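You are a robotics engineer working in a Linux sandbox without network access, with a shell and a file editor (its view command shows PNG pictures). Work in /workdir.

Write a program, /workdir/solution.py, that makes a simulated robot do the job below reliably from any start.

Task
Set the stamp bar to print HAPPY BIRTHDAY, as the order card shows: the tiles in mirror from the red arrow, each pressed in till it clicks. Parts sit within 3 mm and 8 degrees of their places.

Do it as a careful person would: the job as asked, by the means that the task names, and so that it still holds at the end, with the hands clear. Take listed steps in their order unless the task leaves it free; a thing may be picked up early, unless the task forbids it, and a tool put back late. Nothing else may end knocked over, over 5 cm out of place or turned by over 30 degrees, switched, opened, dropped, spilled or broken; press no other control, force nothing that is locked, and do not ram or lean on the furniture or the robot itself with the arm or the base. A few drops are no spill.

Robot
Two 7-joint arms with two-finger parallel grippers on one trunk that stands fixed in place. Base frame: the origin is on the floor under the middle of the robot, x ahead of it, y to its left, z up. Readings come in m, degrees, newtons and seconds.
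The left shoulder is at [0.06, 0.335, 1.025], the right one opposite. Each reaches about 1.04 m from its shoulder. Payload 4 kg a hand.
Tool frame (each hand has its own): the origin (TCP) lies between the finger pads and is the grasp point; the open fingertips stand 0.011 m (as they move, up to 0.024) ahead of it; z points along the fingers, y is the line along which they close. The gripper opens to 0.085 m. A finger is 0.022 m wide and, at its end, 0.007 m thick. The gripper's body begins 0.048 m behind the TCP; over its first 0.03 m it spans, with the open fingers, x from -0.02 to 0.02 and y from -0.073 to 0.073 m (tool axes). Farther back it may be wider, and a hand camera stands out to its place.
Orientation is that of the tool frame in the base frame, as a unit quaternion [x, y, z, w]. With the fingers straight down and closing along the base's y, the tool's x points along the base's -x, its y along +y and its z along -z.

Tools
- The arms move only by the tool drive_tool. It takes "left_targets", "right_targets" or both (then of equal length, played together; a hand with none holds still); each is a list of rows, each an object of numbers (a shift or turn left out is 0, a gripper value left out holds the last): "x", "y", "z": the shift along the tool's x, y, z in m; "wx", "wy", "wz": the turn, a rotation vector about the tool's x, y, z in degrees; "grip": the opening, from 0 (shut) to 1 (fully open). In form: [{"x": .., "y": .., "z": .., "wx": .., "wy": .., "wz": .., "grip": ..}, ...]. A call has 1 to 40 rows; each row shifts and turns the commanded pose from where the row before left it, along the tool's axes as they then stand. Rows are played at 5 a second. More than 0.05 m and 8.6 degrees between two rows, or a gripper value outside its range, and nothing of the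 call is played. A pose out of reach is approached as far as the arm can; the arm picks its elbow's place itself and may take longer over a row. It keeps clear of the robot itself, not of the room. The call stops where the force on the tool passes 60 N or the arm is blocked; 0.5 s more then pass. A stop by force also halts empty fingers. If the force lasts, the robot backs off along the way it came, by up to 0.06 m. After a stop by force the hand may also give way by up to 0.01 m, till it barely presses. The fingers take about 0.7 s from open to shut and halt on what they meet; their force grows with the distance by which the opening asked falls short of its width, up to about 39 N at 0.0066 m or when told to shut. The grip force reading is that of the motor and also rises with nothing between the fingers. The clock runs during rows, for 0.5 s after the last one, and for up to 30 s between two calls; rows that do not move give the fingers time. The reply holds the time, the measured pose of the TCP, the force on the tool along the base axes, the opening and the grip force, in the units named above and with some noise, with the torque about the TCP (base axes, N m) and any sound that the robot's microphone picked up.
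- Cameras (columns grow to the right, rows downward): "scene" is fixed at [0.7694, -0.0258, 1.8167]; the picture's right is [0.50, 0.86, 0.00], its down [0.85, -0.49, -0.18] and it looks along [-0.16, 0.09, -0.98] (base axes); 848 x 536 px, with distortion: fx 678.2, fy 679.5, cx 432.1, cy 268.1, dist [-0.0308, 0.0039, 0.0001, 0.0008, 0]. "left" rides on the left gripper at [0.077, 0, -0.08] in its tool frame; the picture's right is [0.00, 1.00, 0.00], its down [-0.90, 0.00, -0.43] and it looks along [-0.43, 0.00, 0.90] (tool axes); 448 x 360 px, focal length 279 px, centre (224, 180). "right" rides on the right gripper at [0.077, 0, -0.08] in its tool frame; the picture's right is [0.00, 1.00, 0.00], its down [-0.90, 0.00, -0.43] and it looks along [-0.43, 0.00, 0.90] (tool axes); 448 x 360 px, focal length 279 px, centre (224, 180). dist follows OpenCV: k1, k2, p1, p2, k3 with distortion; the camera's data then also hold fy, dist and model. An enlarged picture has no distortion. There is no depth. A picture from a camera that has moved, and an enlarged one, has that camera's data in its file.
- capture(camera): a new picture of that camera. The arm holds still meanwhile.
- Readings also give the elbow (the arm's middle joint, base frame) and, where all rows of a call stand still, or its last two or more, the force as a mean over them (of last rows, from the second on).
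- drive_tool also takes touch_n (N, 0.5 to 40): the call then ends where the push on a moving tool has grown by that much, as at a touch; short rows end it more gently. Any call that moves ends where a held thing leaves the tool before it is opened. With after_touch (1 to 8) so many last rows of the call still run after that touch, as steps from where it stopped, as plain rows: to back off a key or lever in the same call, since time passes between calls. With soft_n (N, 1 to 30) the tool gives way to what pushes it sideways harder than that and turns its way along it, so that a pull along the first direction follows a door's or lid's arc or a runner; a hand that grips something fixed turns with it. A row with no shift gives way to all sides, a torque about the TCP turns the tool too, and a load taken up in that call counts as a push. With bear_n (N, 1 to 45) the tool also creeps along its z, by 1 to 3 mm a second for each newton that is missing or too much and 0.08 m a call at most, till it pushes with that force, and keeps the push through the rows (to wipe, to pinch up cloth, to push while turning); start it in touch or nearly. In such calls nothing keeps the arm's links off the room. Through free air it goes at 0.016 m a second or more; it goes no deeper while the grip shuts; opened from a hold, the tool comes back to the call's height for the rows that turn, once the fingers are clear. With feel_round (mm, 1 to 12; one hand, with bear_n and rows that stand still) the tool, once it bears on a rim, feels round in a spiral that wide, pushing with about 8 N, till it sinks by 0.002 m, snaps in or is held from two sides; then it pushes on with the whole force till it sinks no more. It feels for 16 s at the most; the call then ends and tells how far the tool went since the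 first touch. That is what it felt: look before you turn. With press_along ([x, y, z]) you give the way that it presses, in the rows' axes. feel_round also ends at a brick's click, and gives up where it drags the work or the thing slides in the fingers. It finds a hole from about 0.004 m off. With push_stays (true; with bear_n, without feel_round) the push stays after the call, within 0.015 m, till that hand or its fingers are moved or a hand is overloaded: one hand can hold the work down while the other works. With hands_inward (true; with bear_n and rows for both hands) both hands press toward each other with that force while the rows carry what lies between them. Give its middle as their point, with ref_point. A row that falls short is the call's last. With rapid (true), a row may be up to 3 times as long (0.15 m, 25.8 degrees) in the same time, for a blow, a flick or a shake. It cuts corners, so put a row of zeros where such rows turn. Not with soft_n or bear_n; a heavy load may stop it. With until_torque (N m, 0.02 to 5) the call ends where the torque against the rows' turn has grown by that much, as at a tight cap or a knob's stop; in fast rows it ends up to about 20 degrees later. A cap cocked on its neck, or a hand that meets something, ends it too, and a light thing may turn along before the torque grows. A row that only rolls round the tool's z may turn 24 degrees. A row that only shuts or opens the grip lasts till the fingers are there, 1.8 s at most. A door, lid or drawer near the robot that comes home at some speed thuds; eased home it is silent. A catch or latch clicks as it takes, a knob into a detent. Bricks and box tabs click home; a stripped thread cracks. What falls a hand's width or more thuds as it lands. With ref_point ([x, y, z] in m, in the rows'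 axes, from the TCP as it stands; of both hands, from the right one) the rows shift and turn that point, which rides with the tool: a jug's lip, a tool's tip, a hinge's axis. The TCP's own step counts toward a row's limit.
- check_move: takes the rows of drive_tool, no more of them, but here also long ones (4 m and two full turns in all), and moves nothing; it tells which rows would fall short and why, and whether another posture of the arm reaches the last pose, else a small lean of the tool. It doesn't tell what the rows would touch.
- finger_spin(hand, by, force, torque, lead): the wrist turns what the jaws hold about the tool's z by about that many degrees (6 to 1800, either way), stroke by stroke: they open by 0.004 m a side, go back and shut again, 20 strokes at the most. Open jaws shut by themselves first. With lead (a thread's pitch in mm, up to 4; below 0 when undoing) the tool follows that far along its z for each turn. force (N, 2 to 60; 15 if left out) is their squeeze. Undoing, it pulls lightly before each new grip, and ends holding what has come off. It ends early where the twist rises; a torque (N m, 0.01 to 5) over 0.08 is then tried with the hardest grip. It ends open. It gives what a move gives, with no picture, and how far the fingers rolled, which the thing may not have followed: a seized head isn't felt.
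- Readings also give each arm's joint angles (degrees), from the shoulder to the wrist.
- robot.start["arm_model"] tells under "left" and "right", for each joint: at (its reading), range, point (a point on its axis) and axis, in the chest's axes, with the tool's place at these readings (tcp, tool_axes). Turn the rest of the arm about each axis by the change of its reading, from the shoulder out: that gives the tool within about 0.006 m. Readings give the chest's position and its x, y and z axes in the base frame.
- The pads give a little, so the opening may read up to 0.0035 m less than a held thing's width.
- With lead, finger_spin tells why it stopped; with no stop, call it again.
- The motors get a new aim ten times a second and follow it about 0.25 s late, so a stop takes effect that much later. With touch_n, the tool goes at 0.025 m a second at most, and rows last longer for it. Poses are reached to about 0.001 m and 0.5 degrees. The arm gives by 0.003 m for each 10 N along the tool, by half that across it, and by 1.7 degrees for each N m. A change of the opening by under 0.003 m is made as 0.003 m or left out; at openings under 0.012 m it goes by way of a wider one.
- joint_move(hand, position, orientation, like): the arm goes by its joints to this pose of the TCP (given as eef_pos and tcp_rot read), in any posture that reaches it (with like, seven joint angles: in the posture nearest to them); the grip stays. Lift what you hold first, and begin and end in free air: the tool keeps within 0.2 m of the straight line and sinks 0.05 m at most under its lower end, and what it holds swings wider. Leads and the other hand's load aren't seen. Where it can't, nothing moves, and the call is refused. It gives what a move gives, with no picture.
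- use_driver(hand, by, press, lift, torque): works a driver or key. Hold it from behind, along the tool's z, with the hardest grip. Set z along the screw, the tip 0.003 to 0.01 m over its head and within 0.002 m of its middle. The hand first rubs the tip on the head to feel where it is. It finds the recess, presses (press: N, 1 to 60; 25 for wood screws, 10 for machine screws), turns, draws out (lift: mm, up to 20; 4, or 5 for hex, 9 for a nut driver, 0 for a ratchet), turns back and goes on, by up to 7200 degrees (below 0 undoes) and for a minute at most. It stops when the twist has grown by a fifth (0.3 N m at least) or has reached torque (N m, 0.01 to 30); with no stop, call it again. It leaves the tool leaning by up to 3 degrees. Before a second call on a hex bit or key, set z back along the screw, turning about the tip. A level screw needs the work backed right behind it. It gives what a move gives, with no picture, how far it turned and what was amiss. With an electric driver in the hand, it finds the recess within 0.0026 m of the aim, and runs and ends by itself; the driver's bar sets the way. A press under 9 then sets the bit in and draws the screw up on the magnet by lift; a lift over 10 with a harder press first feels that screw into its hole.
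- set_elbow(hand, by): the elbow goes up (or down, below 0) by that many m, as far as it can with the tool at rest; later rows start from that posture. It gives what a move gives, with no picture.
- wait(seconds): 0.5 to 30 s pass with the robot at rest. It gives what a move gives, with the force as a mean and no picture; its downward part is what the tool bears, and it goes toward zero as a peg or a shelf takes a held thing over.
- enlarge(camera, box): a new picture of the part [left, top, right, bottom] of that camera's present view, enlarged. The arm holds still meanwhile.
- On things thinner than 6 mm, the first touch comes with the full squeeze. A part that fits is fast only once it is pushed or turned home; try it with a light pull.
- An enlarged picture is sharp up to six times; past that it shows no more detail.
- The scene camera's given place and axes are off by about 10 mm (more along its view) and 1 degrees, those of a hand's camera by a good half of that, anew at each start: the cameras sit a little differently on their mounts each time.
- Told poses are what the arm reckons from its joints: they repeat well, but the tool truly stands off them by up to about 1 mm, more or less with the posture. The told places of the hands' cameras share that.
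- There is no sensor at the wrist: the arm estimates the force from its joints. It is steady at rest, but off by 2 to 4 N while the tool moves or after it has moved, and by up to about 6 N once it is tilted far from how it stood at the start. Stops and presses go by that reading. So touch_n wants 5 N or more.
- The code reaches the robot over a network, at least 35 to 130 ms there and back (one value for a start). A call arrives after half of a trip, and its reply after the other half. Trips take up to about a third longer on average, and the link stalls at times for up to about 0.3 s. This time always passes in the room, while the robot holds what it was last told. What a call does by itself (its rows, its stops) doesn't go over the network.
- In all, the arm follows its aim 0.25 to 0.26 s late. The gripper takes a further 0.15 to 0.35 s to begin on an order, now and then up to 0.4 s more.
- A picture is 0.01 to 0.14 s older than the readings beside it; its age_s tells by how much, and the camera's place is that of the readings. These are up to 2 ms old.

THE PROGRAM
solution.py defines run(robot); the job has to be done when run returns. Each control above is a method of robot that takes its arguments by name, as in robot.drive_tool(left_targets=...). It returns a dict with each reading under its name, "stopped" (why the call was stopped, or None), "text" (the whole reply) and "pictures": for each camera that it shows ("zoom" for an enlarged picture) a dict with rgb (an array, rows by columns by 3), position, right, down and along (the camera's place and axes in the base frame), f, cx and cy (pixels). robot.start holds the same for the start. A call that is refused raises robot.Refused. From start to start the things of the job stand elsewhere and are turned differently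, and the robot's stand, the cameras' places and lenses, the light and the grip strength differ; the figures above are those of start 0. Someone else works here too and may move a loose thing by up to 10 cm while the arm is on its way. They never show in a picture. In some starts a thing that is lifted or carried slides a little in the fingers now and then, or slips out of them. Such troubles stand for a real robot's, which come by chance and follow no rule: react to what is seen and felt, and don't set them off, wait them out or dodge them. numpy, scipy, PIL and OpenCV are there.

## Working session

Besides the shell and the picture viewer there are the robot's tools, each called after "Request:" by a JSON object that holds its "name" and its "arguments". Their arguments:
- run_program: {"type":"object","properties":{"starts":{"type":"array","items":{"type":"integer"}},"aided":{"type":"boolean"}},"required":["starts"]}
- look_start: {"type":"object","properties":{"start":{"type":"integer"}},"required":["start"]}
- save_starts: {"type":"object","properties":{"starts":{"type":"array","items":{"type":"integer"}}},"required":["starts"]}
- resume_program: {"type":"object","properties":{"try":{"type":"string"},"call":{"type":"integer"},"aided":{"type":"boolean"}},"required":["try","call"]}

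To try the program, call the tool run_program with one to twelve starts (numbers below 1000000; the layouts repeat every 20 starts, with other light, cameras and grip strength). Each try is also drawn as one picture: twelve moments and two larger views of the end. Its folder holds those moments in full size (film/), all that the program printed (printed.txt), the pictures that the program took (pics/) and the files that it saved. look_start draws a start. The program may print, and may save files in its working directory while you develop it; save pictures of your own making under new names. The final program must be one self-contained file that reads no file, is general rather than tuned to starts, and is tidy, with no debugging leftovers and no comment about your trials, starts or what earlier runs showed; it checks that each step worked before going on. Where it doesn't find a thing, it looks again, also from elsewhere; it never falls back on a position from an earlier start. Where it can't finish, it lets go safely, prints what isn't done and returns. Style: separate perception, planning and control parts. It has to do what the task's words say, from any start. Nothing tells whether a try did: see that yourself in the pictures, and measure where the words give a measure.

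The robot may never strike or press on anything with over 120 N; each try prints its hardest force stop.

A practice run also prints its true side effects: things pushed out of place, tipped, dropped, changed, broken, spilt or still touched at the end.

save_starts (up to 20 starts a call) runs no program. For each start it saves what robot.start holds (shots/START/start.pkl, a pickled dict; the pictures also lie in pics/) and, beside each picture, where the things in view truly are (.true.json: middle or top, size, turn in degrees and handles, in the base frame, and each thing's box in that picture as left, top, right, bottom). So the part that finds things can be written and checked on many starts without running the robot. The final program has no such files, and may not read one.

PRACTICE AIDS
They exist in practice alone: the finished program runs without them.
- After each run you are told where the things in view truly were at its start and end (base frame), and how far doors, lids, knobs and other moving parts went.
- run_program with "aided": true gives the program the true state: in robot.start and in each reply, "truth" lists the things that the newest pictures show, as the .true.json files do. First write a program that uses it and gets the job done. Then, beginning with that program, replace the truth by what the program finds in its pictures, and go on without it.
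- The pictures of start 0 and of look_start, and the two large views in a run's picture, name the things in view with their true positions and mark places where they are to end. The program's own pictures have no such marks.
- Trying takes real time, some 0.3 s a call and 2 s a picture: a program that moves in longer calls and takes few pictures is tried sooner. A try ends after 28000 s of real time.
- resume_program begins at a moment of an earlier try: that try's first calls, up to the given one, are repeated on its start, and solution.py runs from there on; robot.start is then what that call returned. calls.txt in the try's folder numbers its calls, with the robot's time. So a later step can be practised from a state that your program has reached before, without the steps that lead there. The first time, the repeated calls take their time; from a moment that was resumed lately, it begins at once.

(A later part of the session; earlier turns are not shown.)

Request:
{"name": "run_program", "arguments": {"starts": [400,401,403,404,406,408,409,410,413,415,417,418]}}

```text
start 400: the program ran to its end; ended at 917 s after 558 calls; force stops 0; side effects: none; picture: runs/039_start400/film.png
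truly, at the start (base frame, m): stamp bar middle [0.65, 0.08, 0.769], turned -90.0 degrees; stamp tile middle [0.596, 0.119, 0.773], turned 65.0 degrees; stamp tile middle [0.562, 0.525, 0.771], turned -175.0 degrees; stamp tile middle [0.68, -0.307, 0.771], turned 17.0 degrees; stamp tile middle [0.526, -0.325, 0.771], turned 17.0 degrees; stamp tile middle [0.72, -0.189, 0.771], turned 149.0 degrees; stamp tile middle [0.804, -0.148, 0.771], turned 66.0 degrees; stamp tile middle [0.732, 0.479, 0.771], turned 69.0 degrees; stamp tile middle [0.73, 0.245, 0.771], turned -132.0 degrees; stamp tile middle [0.486, -0.089, 0.771], turned 100.0 degrees; stamp tile middle [0.708, -0.041, 0.771], turned 162.0 degrees; stamp tile middle [0.492, 0.284, 0.771], turned -114.0 degrees; stamp tile middle [0.738, 0.365, 0.771], turned 117.0 degrees; stamp tile middle [0.587, 0.165, 0.773], turned -115.0 degrees; stamp tile middle [0.487, -0.239, 0.771], turned -45.0 degrees; stamp tile middle [0.6, -0.257, 0.777], turned -90.0 degrees
truly, at the end (base frame, m): stamp bar middle [0.651, 0.081, 0.769], turned -90.0 degrees; stamp tile middle [0.651, 0.157, 0.783], turned -90.0 degrees; stamp tile middle [0.651, 0.2, 0.783], turned -90.0 degrees; stamp tile middle [0.651, 0.006, 0.783], turned -90.0 degrees; stamp tile middle [0.651, -0.016, 0.783], turned -90.0 degrees; stamp tile middle [0.651, 0.222, 0.783], turned -90.0 degrees; stamp tile middle [0.651, 0.049, 0.783], turned -90.0 degrees; stamp tile middle [0.651, 0.071, 0.783], turned -90.0 degrees; stamp tile middle [0.651, 0.092, 0.783], turned 90.0 degrees; stamp tile middle [0.651, 0.114, 0.783], turned -90.0 degrees; stamp tile middle [0.651, 0.135, 0.783], turned -90.0 degrees; stamp tile middle [0.651, -0.059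, 0.783], turned -90.0 degrees; stamp tile middle [0.651, 0.179, 0.783], turned -90.0 degrees; stamp tile middle [0.651, -0.037, 0.783], turned -90.0 degrees; stamp tile middle [0.651, 0.027, 0.783], turned -90.0 degrees; stamp tile middle [0.542, 0.313, 0.777], turned -90.0 degrees
truly, parts that move: spray bottle trigger turns from 0 (shut) to 20 (open) degrees: -0 at the start, -0 to -0 on the way, -0 at the end; turntable plate turns from 0 (shut) to 360 (open) degrees: -0 at the start, -0 to -0 on the way, -0 at the end
slot 12 (D): the tile is not where it was
The bar is set: every tile has been pressed home.

start 401: the program ran to its end; ended at 765 s after 488 calls; force stops 0; side effects: none; picture: runs/039_start401/film.png
truly, at the start (base frame, m): stamp bar middle [0.535, 0.05, 0.771], turned 106.0 degrees; stamp tile middle [0.5, 0.263, 0.777], turned -90.0 degrees; stamp tile middle [0.434, 0.429, 0.771], turned -98.0 degrees; stamp tile middle [0.556, -0.374, 0.771], turned 172.0 degrees; stamp tile middle [0.481, -0.375, 0.771], turned -131.0 degrees; stamp tile middle [0.392, -0.333, 0.771], turned 135.0 degrees; stamp tile middle [0.388, -0.236, 0.771], turned -82.0 degrees; stamp tile middle [0.397, 0.382, 0.771], turned -82.0 degrees; stamp tile middle [0.405, 0.135, 0.771], turned 156.0 degrees; stamp tile middle [0.664, -0.243, 0.771], turned 81.0 degrees; stamp tile middle [0.404, 0.032, 0.771], turned -166.0 degrees; stamp tile middle [0.509, 0.46, 0.771], turned -76.0 degrees; stamp tile middle [0.642, 0.417, 0.771], turned -65.0 degrees; stamp tile middle [0.598, 0.333, 0.773], turned -53.0 degrees; stamp tile middle [0.627, -0.304, 0.771], turned -91.0 degrees; stamp tile middle [0.5, -0.307, 0.777], turned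 -90.0 degrees
truly, at the end (base frame, m): stamp bar middle [0.538, 0.048, 0.771], turned 105.0 degrees; stamp tile middle [0.501, 0.183, 0.785], turned -75.0 degrees; stamp tile middle [0.507, 0.162, 0.785], turned 105.0 degrees; stamp tile middle [0.518, 0.121, 0.785], turned 105.0 degrees; stamp tile middle [0.512, 0.142, 0.785], turned 105.0 degrees; stamp tile middle [0.524, 0.1, 0.785], turned 105.0 degrees; stamp tile middle [0.529, 0.079, 0.785], turned 105.0 degrees; stamp tile middle [0.535, 0.058, 0.785], turned 105.0 degrees; stamp tile middle [0.541, 0.037, 0.784], turned 105.0 degrees; stamp tile middle [0.547, 0.017, 0.784], turned 106.0 degrees; stamp tile middle [0.552, -0.004, 0.784], turned 105.0 degrees; stamp tile middle [0.558, -0.025, 0.784], turned -75.0 degrees; stamp tile middle [0.564, -0.046, 0.784], turned 105.0 degrees; stamp tile middle [0.569, -0.067, 0.784], turned 105.0 degrees; stamp tile middle [0.575, -0.088, 0.784], turned 105.0 degrees; stamp tile middle [0.498, 0.316, 0.777], turned -89.0 degrees
truly, parts that move: spray bottle trigger turns from 0 (shut) to 20 (open) degrees: -0 at the start, -0 to -0 on the way, -0 at the end
The bar is set: every tile has been pressed home.

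start 403: the program ran to its end; ended at 944 s after 601 calls; force stops 0; side effects: none; picture: runs/039_start403/film.png
truly, at the start (base frame, m): stamp bar middle [0.574, 0.063, 0.771], turned -64.0 degrees; stamp tile middle [0.666, 0.259, 0.77], turned 77.0 degrees; stamp tile middle [0.483, 0.461, 0.771], turned 0.0 degrees; stamp tile middle [0.834, -0.161, 0.771], turned 36.0 degrees; stamp tile middle [0.65, -0.316, 0.771], turned -160.0 degrees; stamp tile middle [0.486, -0.191, 0.77], turned -31.0 degrees; stamp tile middle [0.53, -0.312, 0.771], turned 104.0 degrees; stamp tile middle [0.632, 0.526, 0.771], turned -164.0 degrees; stamp tile middle [0.74, 0.484, 0.771], turned -92.0 degrees; stamp tile middle [0.711, -0.058, 0.771], turned 132.0 degrees; stamp tile middle [0.589, -0.322, 0.771], turned -58.0 degrees; stamp tile middle [0.49, 0.322, 0.771], turned 132.0 degrees; stamp tile middle [0.805, 0.444, 0.771], turned 75.0 degrees; stamp tile middle [0.705, 0.228, 0.771], turned 12.0 degrees; stamp tile middle [0.489, -0.159, 0.771], turned 147.0 degrees; order card middle [0.548, 0.08, 0.761], turned -90.0 degrees
truly, at the end (base frame, m): stamp bar middle [0.575, 0.06, 0.771], turned -64.0 degrees; stamp tile middle [0.541, 0.128, 0.785], turned 116.0 degrees; stamp tile middle [0.627, -0.047, 0.785], turned -64.0 degrees; stamp tile middle [0.608, -0.008, 0.785], turned -64.0 degrees; stamp tile middle [0.618, -0.027, 0.785], turned -64.0 degrees; stamp tile middle [0.513, 0.186, 0.785], turned -64.0 degrees; stamp tile middle [0.589, 0.031, 0.785], turned -64.0 degrees; stamp tile middle [0.58, 0.05, 0.785], turned -64.0 degrees; stamp tile middle [0.57, 0.07, 0.785], turned 116.0 degrees; stamp tile middle [0.56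, 0.089, 0.785], turned -64.0 degrees; stamp tile middle [0.551, 0.108, 0.785], turned -64.0 degrees; stamp tile middle [0.637, -0.066, 0.785], turned 116.0 degrees; stamp tile middle [0.532, 0.147, 0.785], turned -64.0 degrees; stamp tile middle [0.522, 0.167, 0.785], turned -64.0 degrees; stamp tile middle [0.599, 0.012, 0.785], turned -64.0 degrees; stamp tile middle [0.542, 0.313, 0.777], turned -90.0 degrees
truly, parts that move: spray bottle trigger turns from 0 (shut) to 20 (open) degrees: -0 at the start, -0 to -0 on the way, -0 at the end; turntable plate turns from 0 (shut) to 360 (open) degrees: -0 at the start, -0 to -0 on the way, -0 at the end
The bar is set: every tile has been pressed home.

start 404: the program ran to its end; ended at 934 s after 527 calls; force stops 0; side effects: none; picture: runs/039_start404/film.png
truly, at the start (base frame, m): stamp bar middle [0.434, -0.07, 0.771], turned -123.0 degrees; stamp tile middle [0.45, 0.118, 0.771], turned 139.0 degrees; stamp tile middle [0.581, 0.347, 0.771], turned -123.0 degrees; stamp tile middle [0.44, -0.491, 0.771], turned -7.0 degrees; stamp tile middle [0.487, -0.501, 0.771], turned 103.0 degrees; stamp tile middle [0.34, -0.47, 0.771], turned -161.0 degrees; stamp tile middle [0.388, -0.479, 0.771], turned 172.0 degrees; stamp tile middle [0.473, 0.355, 0.771], turned 133.0 degrees; stamp tile middle [0.339, 0.181, 0.771], turned -149.0 degrees; stamp tile middle [0.539, -0.258, 0.771], turned 134.0 degrees; stamp tile middle [0.541, -0.455, 0.771], turned 114.0 degrees; stamp tile middle [0.375, 0.357, 0.771], turned -158.0 degrees; stamp tile middle [0.333, 0.251, 0.771], turned 10.0 degrees; stamp tile middle [0.57, 0.289, 0.771], turned 128.0 degrees; stamp tile middle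 [0.606, -0.342, 0.771], turned 111.0 degrees; spray bottle trigger middle [0.678, -0.408, 0.985], turned to -0.0 degrees (shut 0.0, open 20.0)
truly, at the end (base frame, m): stamp bar middle [0.435, -0.071, 0.771], turned -123.0 degrees; stamp tile middle [0.358, -0.189, 0.786], turned 57.0 degrees; stamp tile middle [0.37, -0.17, 0.786], turned -123.0 degrees; stamp tile middle [0.394, -0.134, 0.786], turned -123.0 degrees; stamp tile middle [0.382, -0.152, 0.786], turned -123.0 degrees; stamp tile middle [0.405, -0.116, 0.786], turned -123.0 degrees; stamp tile middle [0.417, -0.098, 0.785], turned -123.0 degrees; stamp tile middle [0.429, -0.08, 0.785], turned -123.0 degrees; stamp tile middle [0.441, -0.062, 0.785], turned -123.0 degrees; stamp tile middle [0.452, -0.043, 0.785], turned -123.0 degrees; stamp tile middle [0.464, -0.025, 0.785], turned -123.0 degrees; stamp tile middle [0.476, -0.007, 0.784], turned 57.0 degrees; stamp tile middle [0.488, 0.011, 0.784], turned -122.0 degrees; stamp tile middle [0.499, 0.029, 0.784], turned -123.0 degrees; stamp tile middle [0.511, 0.047, 0.784], turned -123.0 degrees; stamp tile middle [0.454, -0.403, 0.777], turned -90.0 degrees
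truly, parts that move: spray bottle trigger turns from 0 (shut) to 20 (open) degrees: -0 at the start, -0 to -0 on the way, -0 at the end; turntable plate turns from 0 (shut) to 360 (open) degrees: -0 at the start, -0 to -0 on the way, -0 at the end
The bar is set: every tile has been pressed home.

start 406: the program ran to its end; ended at 963 s after 534 calls; force stops 0; side effects: none; picture: runs/039_start406/film.png
truly, at the start (base frame, m): stamp bar middle [0.563, -0.072, 0.769], turned -93.0 degrees; stamp tile middle [0.626, 0.16, 0.771], turned 46.0 degrees; stamp tile middle [0.384, 0.165, 0.771], turned -10.0 degrees; stamp tile middle [0.439, -0.156, 0.773], turned 71.0 degrees; stamp tile middle [0.487, -0.178, 0.773], turned -150.0 degrees; stamp tile middle [0.439, -0.099, 0.773], turned 131.0 degrees; stamp tile middle [0.417, -0.226, 0.771], turned 33.0 degrees; stamp tile middle [0.488, 0.009, 0.773], turned 100.0 degrees; stamp tile middle [0.438, 0.345, 0.771], turned 169.0 degrees; stamp tile middle [0.6, -0.487, 0.771], turned -80.0 degrees; stamp tile middle [0.577, -0.449, 0.773], turned 42.0 degrees; stamp tile middle [0.425, 0.113, 0.772], turned 112.0 degrees; stamp tile middle [0.445, 0.003, 0.773], turned 113.0 degrees; stamp tile middle [0.634, 0.031, 0.771], turned -151.0 degrees; stamp tile middle [0.503, -0.07, 0.772], turned -98.0 degrees; stamp tile middle [0.442, 0.163, 0.777], turned -90.0 degrees
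truly, at the end (base frame, m): stamp bar middle [0.562, -0.074, 0.769], turned -93.0 degrees; stamp tile middle [0.566, 0.002, 0.783], turned 87.0 degrees; stamp tile middle [0.557, -0.192, 0.783], turned -93.0 degrees; stamp tile middle [0.559, -0.149, 0.783], turned -93.0 degrees; stamp tile middle [0.558, -0.171, 0.783], turned -93.0 degrees; stamp tile middle [0.56, -0.128, 0.783], turned -93.0 degrees; stamp tile middle [0.561, -0.106, 0.783], turned -93.0 degrees; stamp tile middle [0.562, -0.084, 0.783], turned -93.0 degrees; stamp tile middle [0.563, -0.063, 0.783], turned 87.0 degrees; stamp tile middle [0.564, -0.041, 0.783], turned -93.0 degrees; stamp tile middle [0.565, -0.02, 0.783], turned -93.0 degrees; stamp tile middle [0.556, -0.214, 0.783], turned 87.0 degrees; stamp tile middle [0.567, 0.023, 0.783], turned -93.0 degrees; stamp tile middle [0.568, 0.045, 0.783], turned -93.0 degrees; stamp tile middle [0.569, 0.067, 0.783], turned -93.0 degrees; stamp tile middle [0.48, -0.416, 0.777], turned -87.0 degrees
truly, parts that move: spray bottle trigger turns from 0 (shut) to 20 (open) degrees: -0 at the start, -0 to -0 on the way, -0 at the end; turntable plate turns from 0 (shut) to 360 (open) degrees: -0 at the start, -0 to -0 on the way, -0 at the end
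slot 8 (I): the tile is not where it was
The bar is set: every tile has been pressed home.

start 408: the program ran to its end; ended at 1051 s after 563 calls; force stops 0; side effects: none; picture: runs/039_start408/film.png
truly, at the start (base frame, m): stamp bar middle [0.46, -0.078, 0.769], turned -97.0 degrees; stamp tile middle [0.556, 0.29, 0.771], turned 115.0 degrees; stamp tile middle [0.526, 0.183, 0.771], turned 155.0 degrees; stamp tile middle [0.3, -0.038, 0.771], turned -136.0 degrees; stamp tile middle [0.318, -0.107, 0.773], turned -157.0 degrees; stamp tile middle [0.453, -0.482, 0.771], turned -40.0 degrees; stamp tile middle [0.29, -0.286, 0.771], turned 46.0 degrees; stamp tile middle [0.37, -0.022, 0.773], turned 36.0 degrees; stamp tile middle [0.31, 0.02, 0.772], turned -108.0 degrees; stamp tile middle [0.364, -0.475, 0.771], turned 85.0 degrees; stamp tile middle [0.29, -0.188, 0.771], turned 86.0 degrees; stamp tile middle [0.35, 0.384, 0.771], turned 5.0 degrees; stamp tile middle [0.536, 0.074, 0.771], turned -36.0 degrees; stamp tile middle [0.444, 0.361, 0.771], turned 123.0 degrees; stamp tile middle [0.514, -0.472, 0.771], turned -2.0 degrees; spray bottle trigger middle [0.628, -0.408, 0.985], turned to -0.0 degrees (shut 0.0, open 20.0)
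truly, at the end (base frame, m): stamp bar middle [0.46, -0.075, 0.769], turned -97.0 degrees; stamp tile middle [0.469, 0.0, 0.783], turned 83.0 degrees; stamp tile middle [0.474, 0.043, 0.783], turned -97.0 degrees; stamp tile middle [0.451, -0.15, 0.783], turned -97.0 degrees; stamp tile middle [0.448, -0.172, 0.783], turned -97.0 degrees; stamp tile middle [0.453, -0.129, 0.783], turned -97.0 degrees; stamp tile middle [0.456, -0.107, 0.783], turned -97.0 degrees; stamp tile middle [0.458, -0.086, 0.783], turned -97.0 degrees; stamp tile middle [0.461, -0.064, 0.783], turned -97.0 degrees; stamp tile middle [0.464, -0.043, 0.783], turned -97.0 degrees; stamp tile middle [0.466, -0.021, 0.783], turned -97.0 degrees; stamp tile middle [0.443, -0.214, 0.783], turned 83.0 degrees; stamp tile middle [0.471, 0.022, 0.783], turned -97.0 degrees; stamp tile middle [0.446, -0.193, 0.783], turned -97.0 degrees; stamp tile middle [0.476, 0.064, 0.783], turned -97.0 degrees; spray bottle trigger middle [0.628, -0.408, 0.985], turned to -0.0 degrees (shut 0.0, open 20.0)
truly, parts that move: spray bottle trigger turns from 0 (shut) to 20 (open) degrees: -0 at the start, -0 to -0 on the way, -0 at the end; turntable plate turns from 0 (shut) to 360 (open) degrees: -0 at the start, -0 to -0 on the way, -0 at the end
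The bar is set: every tile has been pressed home.

start 409: the program ran to its end; ended at 946 s after 573 calls; force stops 0; side effects: none; picture: runs/039_start409/film.png
truly, at the start (base frame, m): stamp bar middle [0.67, 0.083, 0.769], turned -93.0 degrees; stamp tile middle [0.602, 0.486, 0.771], turned 62.0 degrees; stamp tile middle [0.598, 0.245, 0.771], turned -125.0 degrees; stamp tile middle [0.827, -0.159, 0.771], turned 30.0 degrees; stamp tile middle [0.769, -0.171, 0.771], turned -73.0 degrees; stamp tile middle [0.535, -0.316, 0.771], turned 5.0 degrees; stamp tile middle [0.681, -0.337, 0.771], turned 109.0 degrees; stamp tile middle [0.511, 0.201, 0.773], turned -78.0 degrees; stamp tile middle [0.713, 0.501, 0.771], turned -16.0 degrees; stamp tile middle [0.585, -0.028, 0.773], turned -42.0 degrees; stamp tile middle [0.586, 0.141, 0.773], turned 20.0 degrees; stamp tile middle [0.545, 0.267, 0.771], turned 136.0 degrees; stamp tile middle [0.734, 0.194, 0.771], turned 169.0 degrees; stamp tile middle [0.491, 0.115, 0.771], turned 113.0 degrees; stamp tile middle [0.592, -0.112, 0.77], turned 115.0 degrees; order card middle [0.56, 0.083, 0.761], turned -86.0 degrees
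truly, at the end (base frame, m): stamp bar middle [0.669, 0.083, 0.769], turned -93.0 degrees; stamp tile middle [0.673, 0.159, 0.783], turned 87.0 degrees; stamp tile middle [0.675, 0.202, 0.783], turned -93.0 degrees; stamp tile middle [0.666, 0.007, 0.783], turned -93.0 degrees; stamp tile middle [0.665, -0.014, 0.783], turned -93.0 degrees; stamp tile middle [0.667, 0.029, 0.783], turned -93.0 degrees; stamp tile middle [0.668, 0.051, 0.783], turned -93.0 degrees; stamp tile middle [0.669, 0.072, 0.783], turned -93.0 degrees; stamp tile middle [0.67, 0.094, 0.783], turned -93.0 degrees; stamp tile middle [0.671, 0.115, 0.783], turned -93.0 degrees; stamp tile middle [0.672, 0.137, 0.783], turned -93.0 degrees; stamp tile middle [0.662, -0.057, 0.783], turned -93.0 degrees; stamp tile middle [0.674, 0.18, 0.783], turned -93.0 degrees; stamp tile middle [0.663, -0.036, 0.783], turned -93.0 degrees; stamp tile middle [0.676, 0.223, 0.783], turned -93.0 degrees; stamp tile middle [0.542, 0.313, 0.777], turned -90.0 degrees
truly, parts that move: spray bottle trigger turns from 0 (shut) to 20 (open) degrees: -0 at the start, -0 to -0 on the way, -0 at the end
slot 14 (Y): the fingers met something on their way down
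The bar is set: every tile has been pressed home.

start 410: the program ran to its end; ended at 966 s after 544 calls; force stops 0; side effects: none; picture: runs/039_start410/film.png
truly, at the start (base frame, m): stamp bar middle [0.6, 0.03, 0.769], turned -90.0 degrees; stamp tile middle [0.541, 0.16, 0.771], turned 26.0 degrees; stamp tile middle [0.722, 0.136, 0.771], turned 162.0 degrees; stamp tile middle [0.536, -0.375, 0.771], turned 76.0 degrees; stamp tile middle [0.676, -0.301, 0.771], turned -28.0 degrees; stamp tile middle [0.456, -0.082, 0.773], turned 139.0 degrees; stamp tile middle [0.584, -0.386, 0.771], turned -176.0 degrees; stamp tile middle [0.687, 0.318, 0.771], turned 110.0 degrees; stamp tile middle [0.542, 0.051, 0.771], turned 148.0 degrees; stamp tile middle [0.461, -0.132, 0.773], turned 50.0 degrees; stamp tile middle [0.47, -0.022, 0.773], turned 147.0 degrees; stamp tile middle [0.437, 0.121, 0.773], turned 76.0 degrees; stamp tile middle [0.608, 0.22, 0.77], turned 44.0 degrees; stamp tile middle [0.453, 0.207, 0.771], turned -163.0 degrees; stamp tile middle [0.547, -0.065, 0.771], turned -109.0 degrees; order card middle [0.474, 0.015, 0.761], turned -90.0 degrees
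truly, at the end (base frame, m): stamp bar middle [0.6, 0.03, 0.769], turned -90.0 degrees; stamp tile middle [0.601, -0.111, 0.783], turned 91.0 degrees; stamp tile middle [0.599, 0.148, 0.783], turned -90.0 degrees; stamp tile middle [0.6, -0.068, 0.783], turned -90.0 degrees; stamp tile middle [0.6, -0.046, 0.783], turned -90.0 degrees; stamp tile middle [0.6, -0.024, 0.783], turned -90.0 degrees; stamp tile middle [0.6, -0.003, 0.783], turned -90.0 degrees; stamp tile middle [0.6, 0.019, 0.783], turned -90.0 degrees; stamp tile middle [0.6, 0.04, 0.783], turned -90.0 degrees; stamp tile middle [0.6, 0.062, 0.783], turned -90.0 degrees; stamp tile middle [0.6, 0.084, 0.783], turned -90.0 degrees; stamp tile middle [0.599, 0.105, 0.783], turned 90.0 degrees; stamp tile middle [0.599, 0.127, 0.783], turned -90.0 degrees; stamp tile middle [0.6, -0.089, 0.783], turned -90.0 degrees; stamp tile middle [0.599, 0.17, 0.783], turned -90.0 degrees; stamp tile middle [0.478, 0.27, 0.777], turned -91.0 degrees
truly, parts that move: turntable plate turns from 0 (shut) to 360 (open) degrees: -0 at the start, -0 to -0 on the way, -0 at the end; spray bottle trigger turns from 0 (shut) to 20 (open) degrees: -0 at the start, -0 to -0 on the way, -0 at the end
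The bar is set: every tile has been pressed home.

start 413: the program ran to its end; ended at 937 s after 562 calls; force stops 0; side effects: none; picture: runs/039_start413/film.png
truly, at the start (base frame, m): stamp bar middle [0.621, 0.088, 0.769], turned -92.0 degrees; stamp tile middle [0.466, 0.212, 0.773], turned -93.0 degrees; stamp tile middle [0.694, 0.503, 0.771], turned 176.0 degrees; stamp tile middle [0.659, -0.119, 0.771], turned -164.0 degrees; stamp tile middle [0.668, -0.27, 0.771], turned 14.0 degrees; stamp tile middle [0.513, -0.029, 0.773], turned -96.0 degrees; stamp tile middle [0.453, -0.075, 0.772], turned 28.0 degrees; stamp tile middle [0.554, 0.184, 0.771], turned 124.0 degrees; stamp tile middle [0.457, 0.48, 0.771], turned -101.0 degrees; stamp tile middle [0.552, 0.095, 0.77], turned -4.0 degrees; stamp tile middle [0.539, -0.32, 0.771], turned 78.0 degrees; stamp tile middle [0.524, 0.244, 0.773], turned -64.0 degrees; stamp tile middle [0.668, 0.299, 0.771], turned 6.0 degrees; stamp tile middle [0.492, 0.131, 0.773], turned 97.0 degrees; stamp tile middle [0.723, -0.185, 0.771], turned 12.0 degrees; stamp tile middle [0.492, 0.313, 0.777], turned -90.0 degrees
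truly, at the end (base frame, m): stamp bar middle [0.622, 0.091, 0.769], turned -92.0 degrees; stamp tile middle [0.617, -0.05, 0.783], turned -92.0 degrees; stamp tile middle [0.627, 0.209, 0.783], turned -92.0 degrees; stamp tile middle [0.619, -0.007, 0.783], turned -92.0 degrees; stamp tile middle [0.619, 0.015, 0.783], turned -92.0 degrees; stamp tile middle [0.62, 0.037, 0.783], turned -92.0 degrees; stamp tile middle [0.621, 0.058, 0.783], turned -92.0 degrees; stamp tile middle [0.622, 0.08, 0.783], turned -92.0 degrees; stamp tile middle [0.623, 0.101, 0.783], turned -92.0 degrees; stamp tile middle [0.624, 0.123, 0.783], turned -92.0 degrees; stamp tile middle [0.624, 0.145, 0.783], turned -92.0 degrees; stamp tile middle [0.625, 0.166, 0.783], turned 88.0 degrees; stamp tile middle [0.626, 0.188, 0.783], turned -92.0 degrees; stamp tile middle [0.618, -0.028, 0.783], turned -92.0 degrees; stamp tile middle [0.628, 0.231, 0.783], turned -92.0 degrees; stamp tile middle [0.492, 0.313, 0.777], turned -90.0 degrees
truly, parts that move: spray bottle trigger turns from 0 (shut) to 20 (open) degrees: -0 at the start, -0 to -0 on the way, -0 at the end; turntable plate turns from 0 (shut) to 360 (open) degrees: -0 at the start, -0 to -0 on the way, -0 at the end
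slot 13 (A): the tile has left the fingers
The bar is set: every tile has been pressed home.

start 415: the program ran to its end; ended at 968 s after 561 calls; force stops 0; side effects: none; picture: runs/039_start415/film.png
truly, at the start (base frame, m): stamp bar middle [0.509, 0.08, 0.769], turned -88.0 degrees; stamp tile middle [0.358, 0.157, 0.771], turned -83.0 degrees; stamp tile middle [0.591, 0.432, 0.771], turned 1.0 degrees; stamp tile middle [0.414, -0.341, 0.771], turned -132.0 degrees; stamp tile middle [0.462, -0.342, 0.771], turned -97.0 degrees; stamp tile middle [0.356, -0.082, 0.771], turned 25.0 degrees; stamp tile middle [0.353, -0.33, 0.771], turned 83.0 degrees; stamp tile middle [0.417, 0.202, 0.773], turned -15.0 degrees; stamp tile middle [0.445, 0.5, 0.771], turned 155.0 degrees; stamp tile middle [0.379, 0.005, 0.773], turned -48.0 degrees; stamp tile middle [0.568, -0.045, 0.771], turned -6.0 degrees; stamp tile middle [0.36, 0.232, 0.773], turned -68.0 degrees; stamp tile middle [0.684, 0.181, 0.771], turned 19.0 degrees; stamp tile middle [0.498, 0.52, 0.771], turned 178.0 degrees; stamp tile middle [0.522, -0.32, 0.771], turned 31.0 degrees; spray bottle trigger middle [0.678, -0.258, 0.985], turned to -0.0 degrees (shut 0.0, open 20.0)
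truly, at the end (base frame, m): stamp bar middle [0.508, 0.08, 0.769], turned -88.0 degrees; stamp tile middle [0.512, -0.06, 0.783], turned -88.0 degrees; stamp tile middle [0.505, 0.199, 0.783], turned -88.0 degrees; stamp tile middle [0.511, -0.017, 0.783], turned -88.0 degrees; stamp tile middle [0.51, 0.004, 0.783], turned -88.0 degrees; stamp tile middle [0.509, 0.026, 0.783], turned -88.0 degrees; stamp tile middle [0.509, 0.048, 0.783], turned -88.0 degrees; stamp tile middle [0.508, 0.069, 0.783], turned -88.0 degrees; stamp tile middle [0.508, 0.091, 0.783], turned 92.0 degrees; stamp tile middle [0.507, 0.112, 0.783], turned -89.0 degrees; stamp tile middle [0.507, 0.134, 0.783], turned -88.0 degrees; stamp tile middle [0.506, 0.156, 0.783], turned -88.0 degrees; stamp tile middle [0.505, 0.177, 0.783], turned -88.0 degrees; stamp tile middle [0.511, -0.039, 0.783], turned -88.0 degrees; stamp tile middle [0.504, 0.22, 0.783], turned -88.0 degrees; stamp tile middle [0.45, 0.365, 0.777], turned -90.0 degrees
truly, parts that move: spray bottle trigger turns from 0 (shut) to 20 (open) degrees: -0 at the start, -0 to -0 on the way, -0 at the end
slot 6 (*): the tile is not where it was
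The bar is set: every tile has been pressed home.

start 417: the program ran to its end; ended at 1304 s after 643 calls; force stops 0; side effects: none; picture: runs/039_start417/film.png
truly, at the start (base frame, m): stamp bar middle [0.51, -0.023, 0.769], turned -90.0 degrees; stamp tile middle [0.411, 0.404, 0.771], turned -58.0 degrees; stamp tile middle [0.456, 0.053, 0.773], turned -134.0 degrees; stamp tile middle [0.614, -0.29, 0.771], turned -37.0 degrees; stamp tile middle [0.359, -0.209, 0.771], turned 20.0 degrees; stamp tile middle [0.377, -0.14, 0.773], turned -2.0 degrees; stamp tile middle [0.361, -0.351, 0.773], turned -86.0 degrees; stamp tile middle [0.359, 0.037, 0.77], turned -2.0 degrees; stamp tile middle [0.45, 0.113, 0.773], turned 156.0 degrees; stamp tile middle [0.452, -0.151, 0.772], turned -37.0 degrees; stamp tile middle [0.497, -0.446, 0.771], turned -59.0 degrees; stamp tile middle [0.428, -0.014, 0.773], turned -158.0 degrees; stamp tile middle [0.352, 0.413, 0.771], turned -25.0 degrees; stamp tile middle [0.621, 0.378, 0.771], turned 94.0 degrees; stamp tile middle [0.564, -0.163, 0.771], turned -174.0 degrees; spray bottle trigger middle [0.678, -0.358, 0.985], turned to -0.0 degrees (shut 0.0, open 20.0)
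truly, at the end (base frame, m): stamp bar middle [0.519, -0.041, 0.769], turned -89.0 degrees; stamp tile middle [0.521, -0.181, 0.783], turned -89.0 degrees; stamp tile middle [0.521, -0.159, 0.783], turned -89.0 degrees; stamp tile middle [0.52, -0.116, 0.783], turned -89.0 degrees; stamp tile middle [0.521, -0.138, 0.783], turned -89.0 degrees; stamp tile middle [0.517, 0.1, 0.783], turned -90.0 degrees; stamp tile middle [0.52, -0.073, 0.783], turned -89.0 degrees; stamp tile middle [0.519, -0.051, 0.783], turned -89.0 degrees; stamp tile middle [0.519, -0.03, 0.783], turned -89.0 degrees; stamp tile middle [0.519, -0.008, 0.783], turned -89.0 degrees; stamp tile middle [0.518, 0.013, 0.783], turned -89.0 degrees; stamp tile middle [0.518, 0.035, 0.783], turned -89.0 degrees; stamp tile middle [0.518, 0.056, 0.783], turned -89.0 degrees; stamp tile middle [0.517, 0.078, 0.783], turned -89.0 degrees; stamp tile middle [0.52, -0.095, 0.783], turned -89.0 degrees; stamp tile middle [0.461, -0.379, 0.777], turned -86.0 degrees
truly, parts that move: spray bottle trigger turns from 0 (shut) to 20 (open) degrees: -0 at the start, -0 to -0 on the way, -0 at the end
slot 5 (Y): the tile has left the fingers
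The bar is set: every tile has been pressed home.

start 418: the program ran to its end; ended at 923 s after 510 calls; force stops 0; side effects: none; picture: runs/039_start418/film.png
truly, at the start (base frame, m): stamp bar middle [0.618, 0.04, 0.769], turned -92.0 degrees; stamp tile middle [0.673, 0.37, 0.771], turned 6.0 degrees; stamp tile middle [0.496, 0.448, 0.771], turned -90.0 degrees; stamp tile middle [0.614, -0.36, 0.771], turned -44.0 degrees; stamp tile middle [0.452, -0.13, 0.771], turned 27.0 degrees; stamp tile middle [0.468, -0.017, 0.773], turned 11.0 degrees; stamp tile middle [0.506, -0.104, 0.773], turned -116.0 degrees; stamp tile middle [0.47, 0.027, 0.773], turned -177.0 degrees; stamp tile middle [0.468, 0.2, 0.773], turned -73.0 degrees; stamp tile middle [0.674, -0.306, 0.771], turned 127.0 degrees; stamp tile middle [0.527, -0.374, 0.771], turned 154.0 degrees; stamp tile middle [0.561, 0.464, 0.771], turned -135.0 degrees; stamp tile middle [0.505, 0.119, 0.773], turned -120.0 degrees; stamp tile middle [0.528, 0.033, 0.773], turned 68.0 degrees; stamp tile middle [0.74, -0.236, 0.771], turned 114.0 degrees; stamp tile middle [0.55, -0.307, 0.777], turned -90.0 degrees
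truly, at the end (base frame, m): stamp bar middle [0.62, 0.038, 0.769], turned -92.0 degrees; stamp tile middle [0.623, 0.114, 0.783], turned -92.0 degrees; stamp tile middle [0.625, 0.157, 0.783], turned -92.0 degrees; stamp tile middle [0.617, -0.038, 0.783], turned -93.0 degrees; stamp tile middle [0.616, -0.059, 0.783], turned -93.0 degrees; stamp tile middle [0.618, -0.016, 0.783], turned -92.0 degrees; stamp tile middle [0.619, 0.006, 0.783], turned -93.0 degrees; stamp tile middle [0.62, 0.027, 0.783], turned -92.0 degrees; stamp tile middle [0.621, 0.049, 0.783], turned -92.0 degrees; stamp tile middle [0.622, 0.07, 0.783], turned -92.0 degrees; stamp tile middle [0.622, 0.092, 0.783], turned -93.0 degrees; stamp tile middle [0.614, -0.102, 0.783], turned -93.0 degrees; stamp tile middle [0.624, 0.135, 0.783], turned -92.0 degrees; stamp tile middle [0.615, -0.081, 0.783], turned -92.0 degrees; stamp tile middle [0.626, 0.178, 0.783], turned -92.0 degrees; stamp tile middle [0.492, 0.263, 0.777], turned -90.0 degrees
truly, parts that move: spray bottle trigger turns from 0 (shut) to 20 (open) degrees: -0 at the start, -0 to -0 on the way, -0 at the end
The bar is set: every tile has been pressed home.
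```

```bash
cd /workdir && md5sum solution.py dev/clean_v2.py && python -m py_compile solution.py && wc -l solution.py && grep -nE "open\(|imwrite|imread|pickle|truth|\.save\(|np\.load" solution.py; ls -t | head -20
```

```text
a30c63ec2546108a6069b11c253c0fa1  solution.py
a30c63ec2546108a6069b11c253c0fa1  dev/clean_v2.py
2789 solution.py
__pycache__
runs
dev
solution.py
shots
src
pics
start0
```

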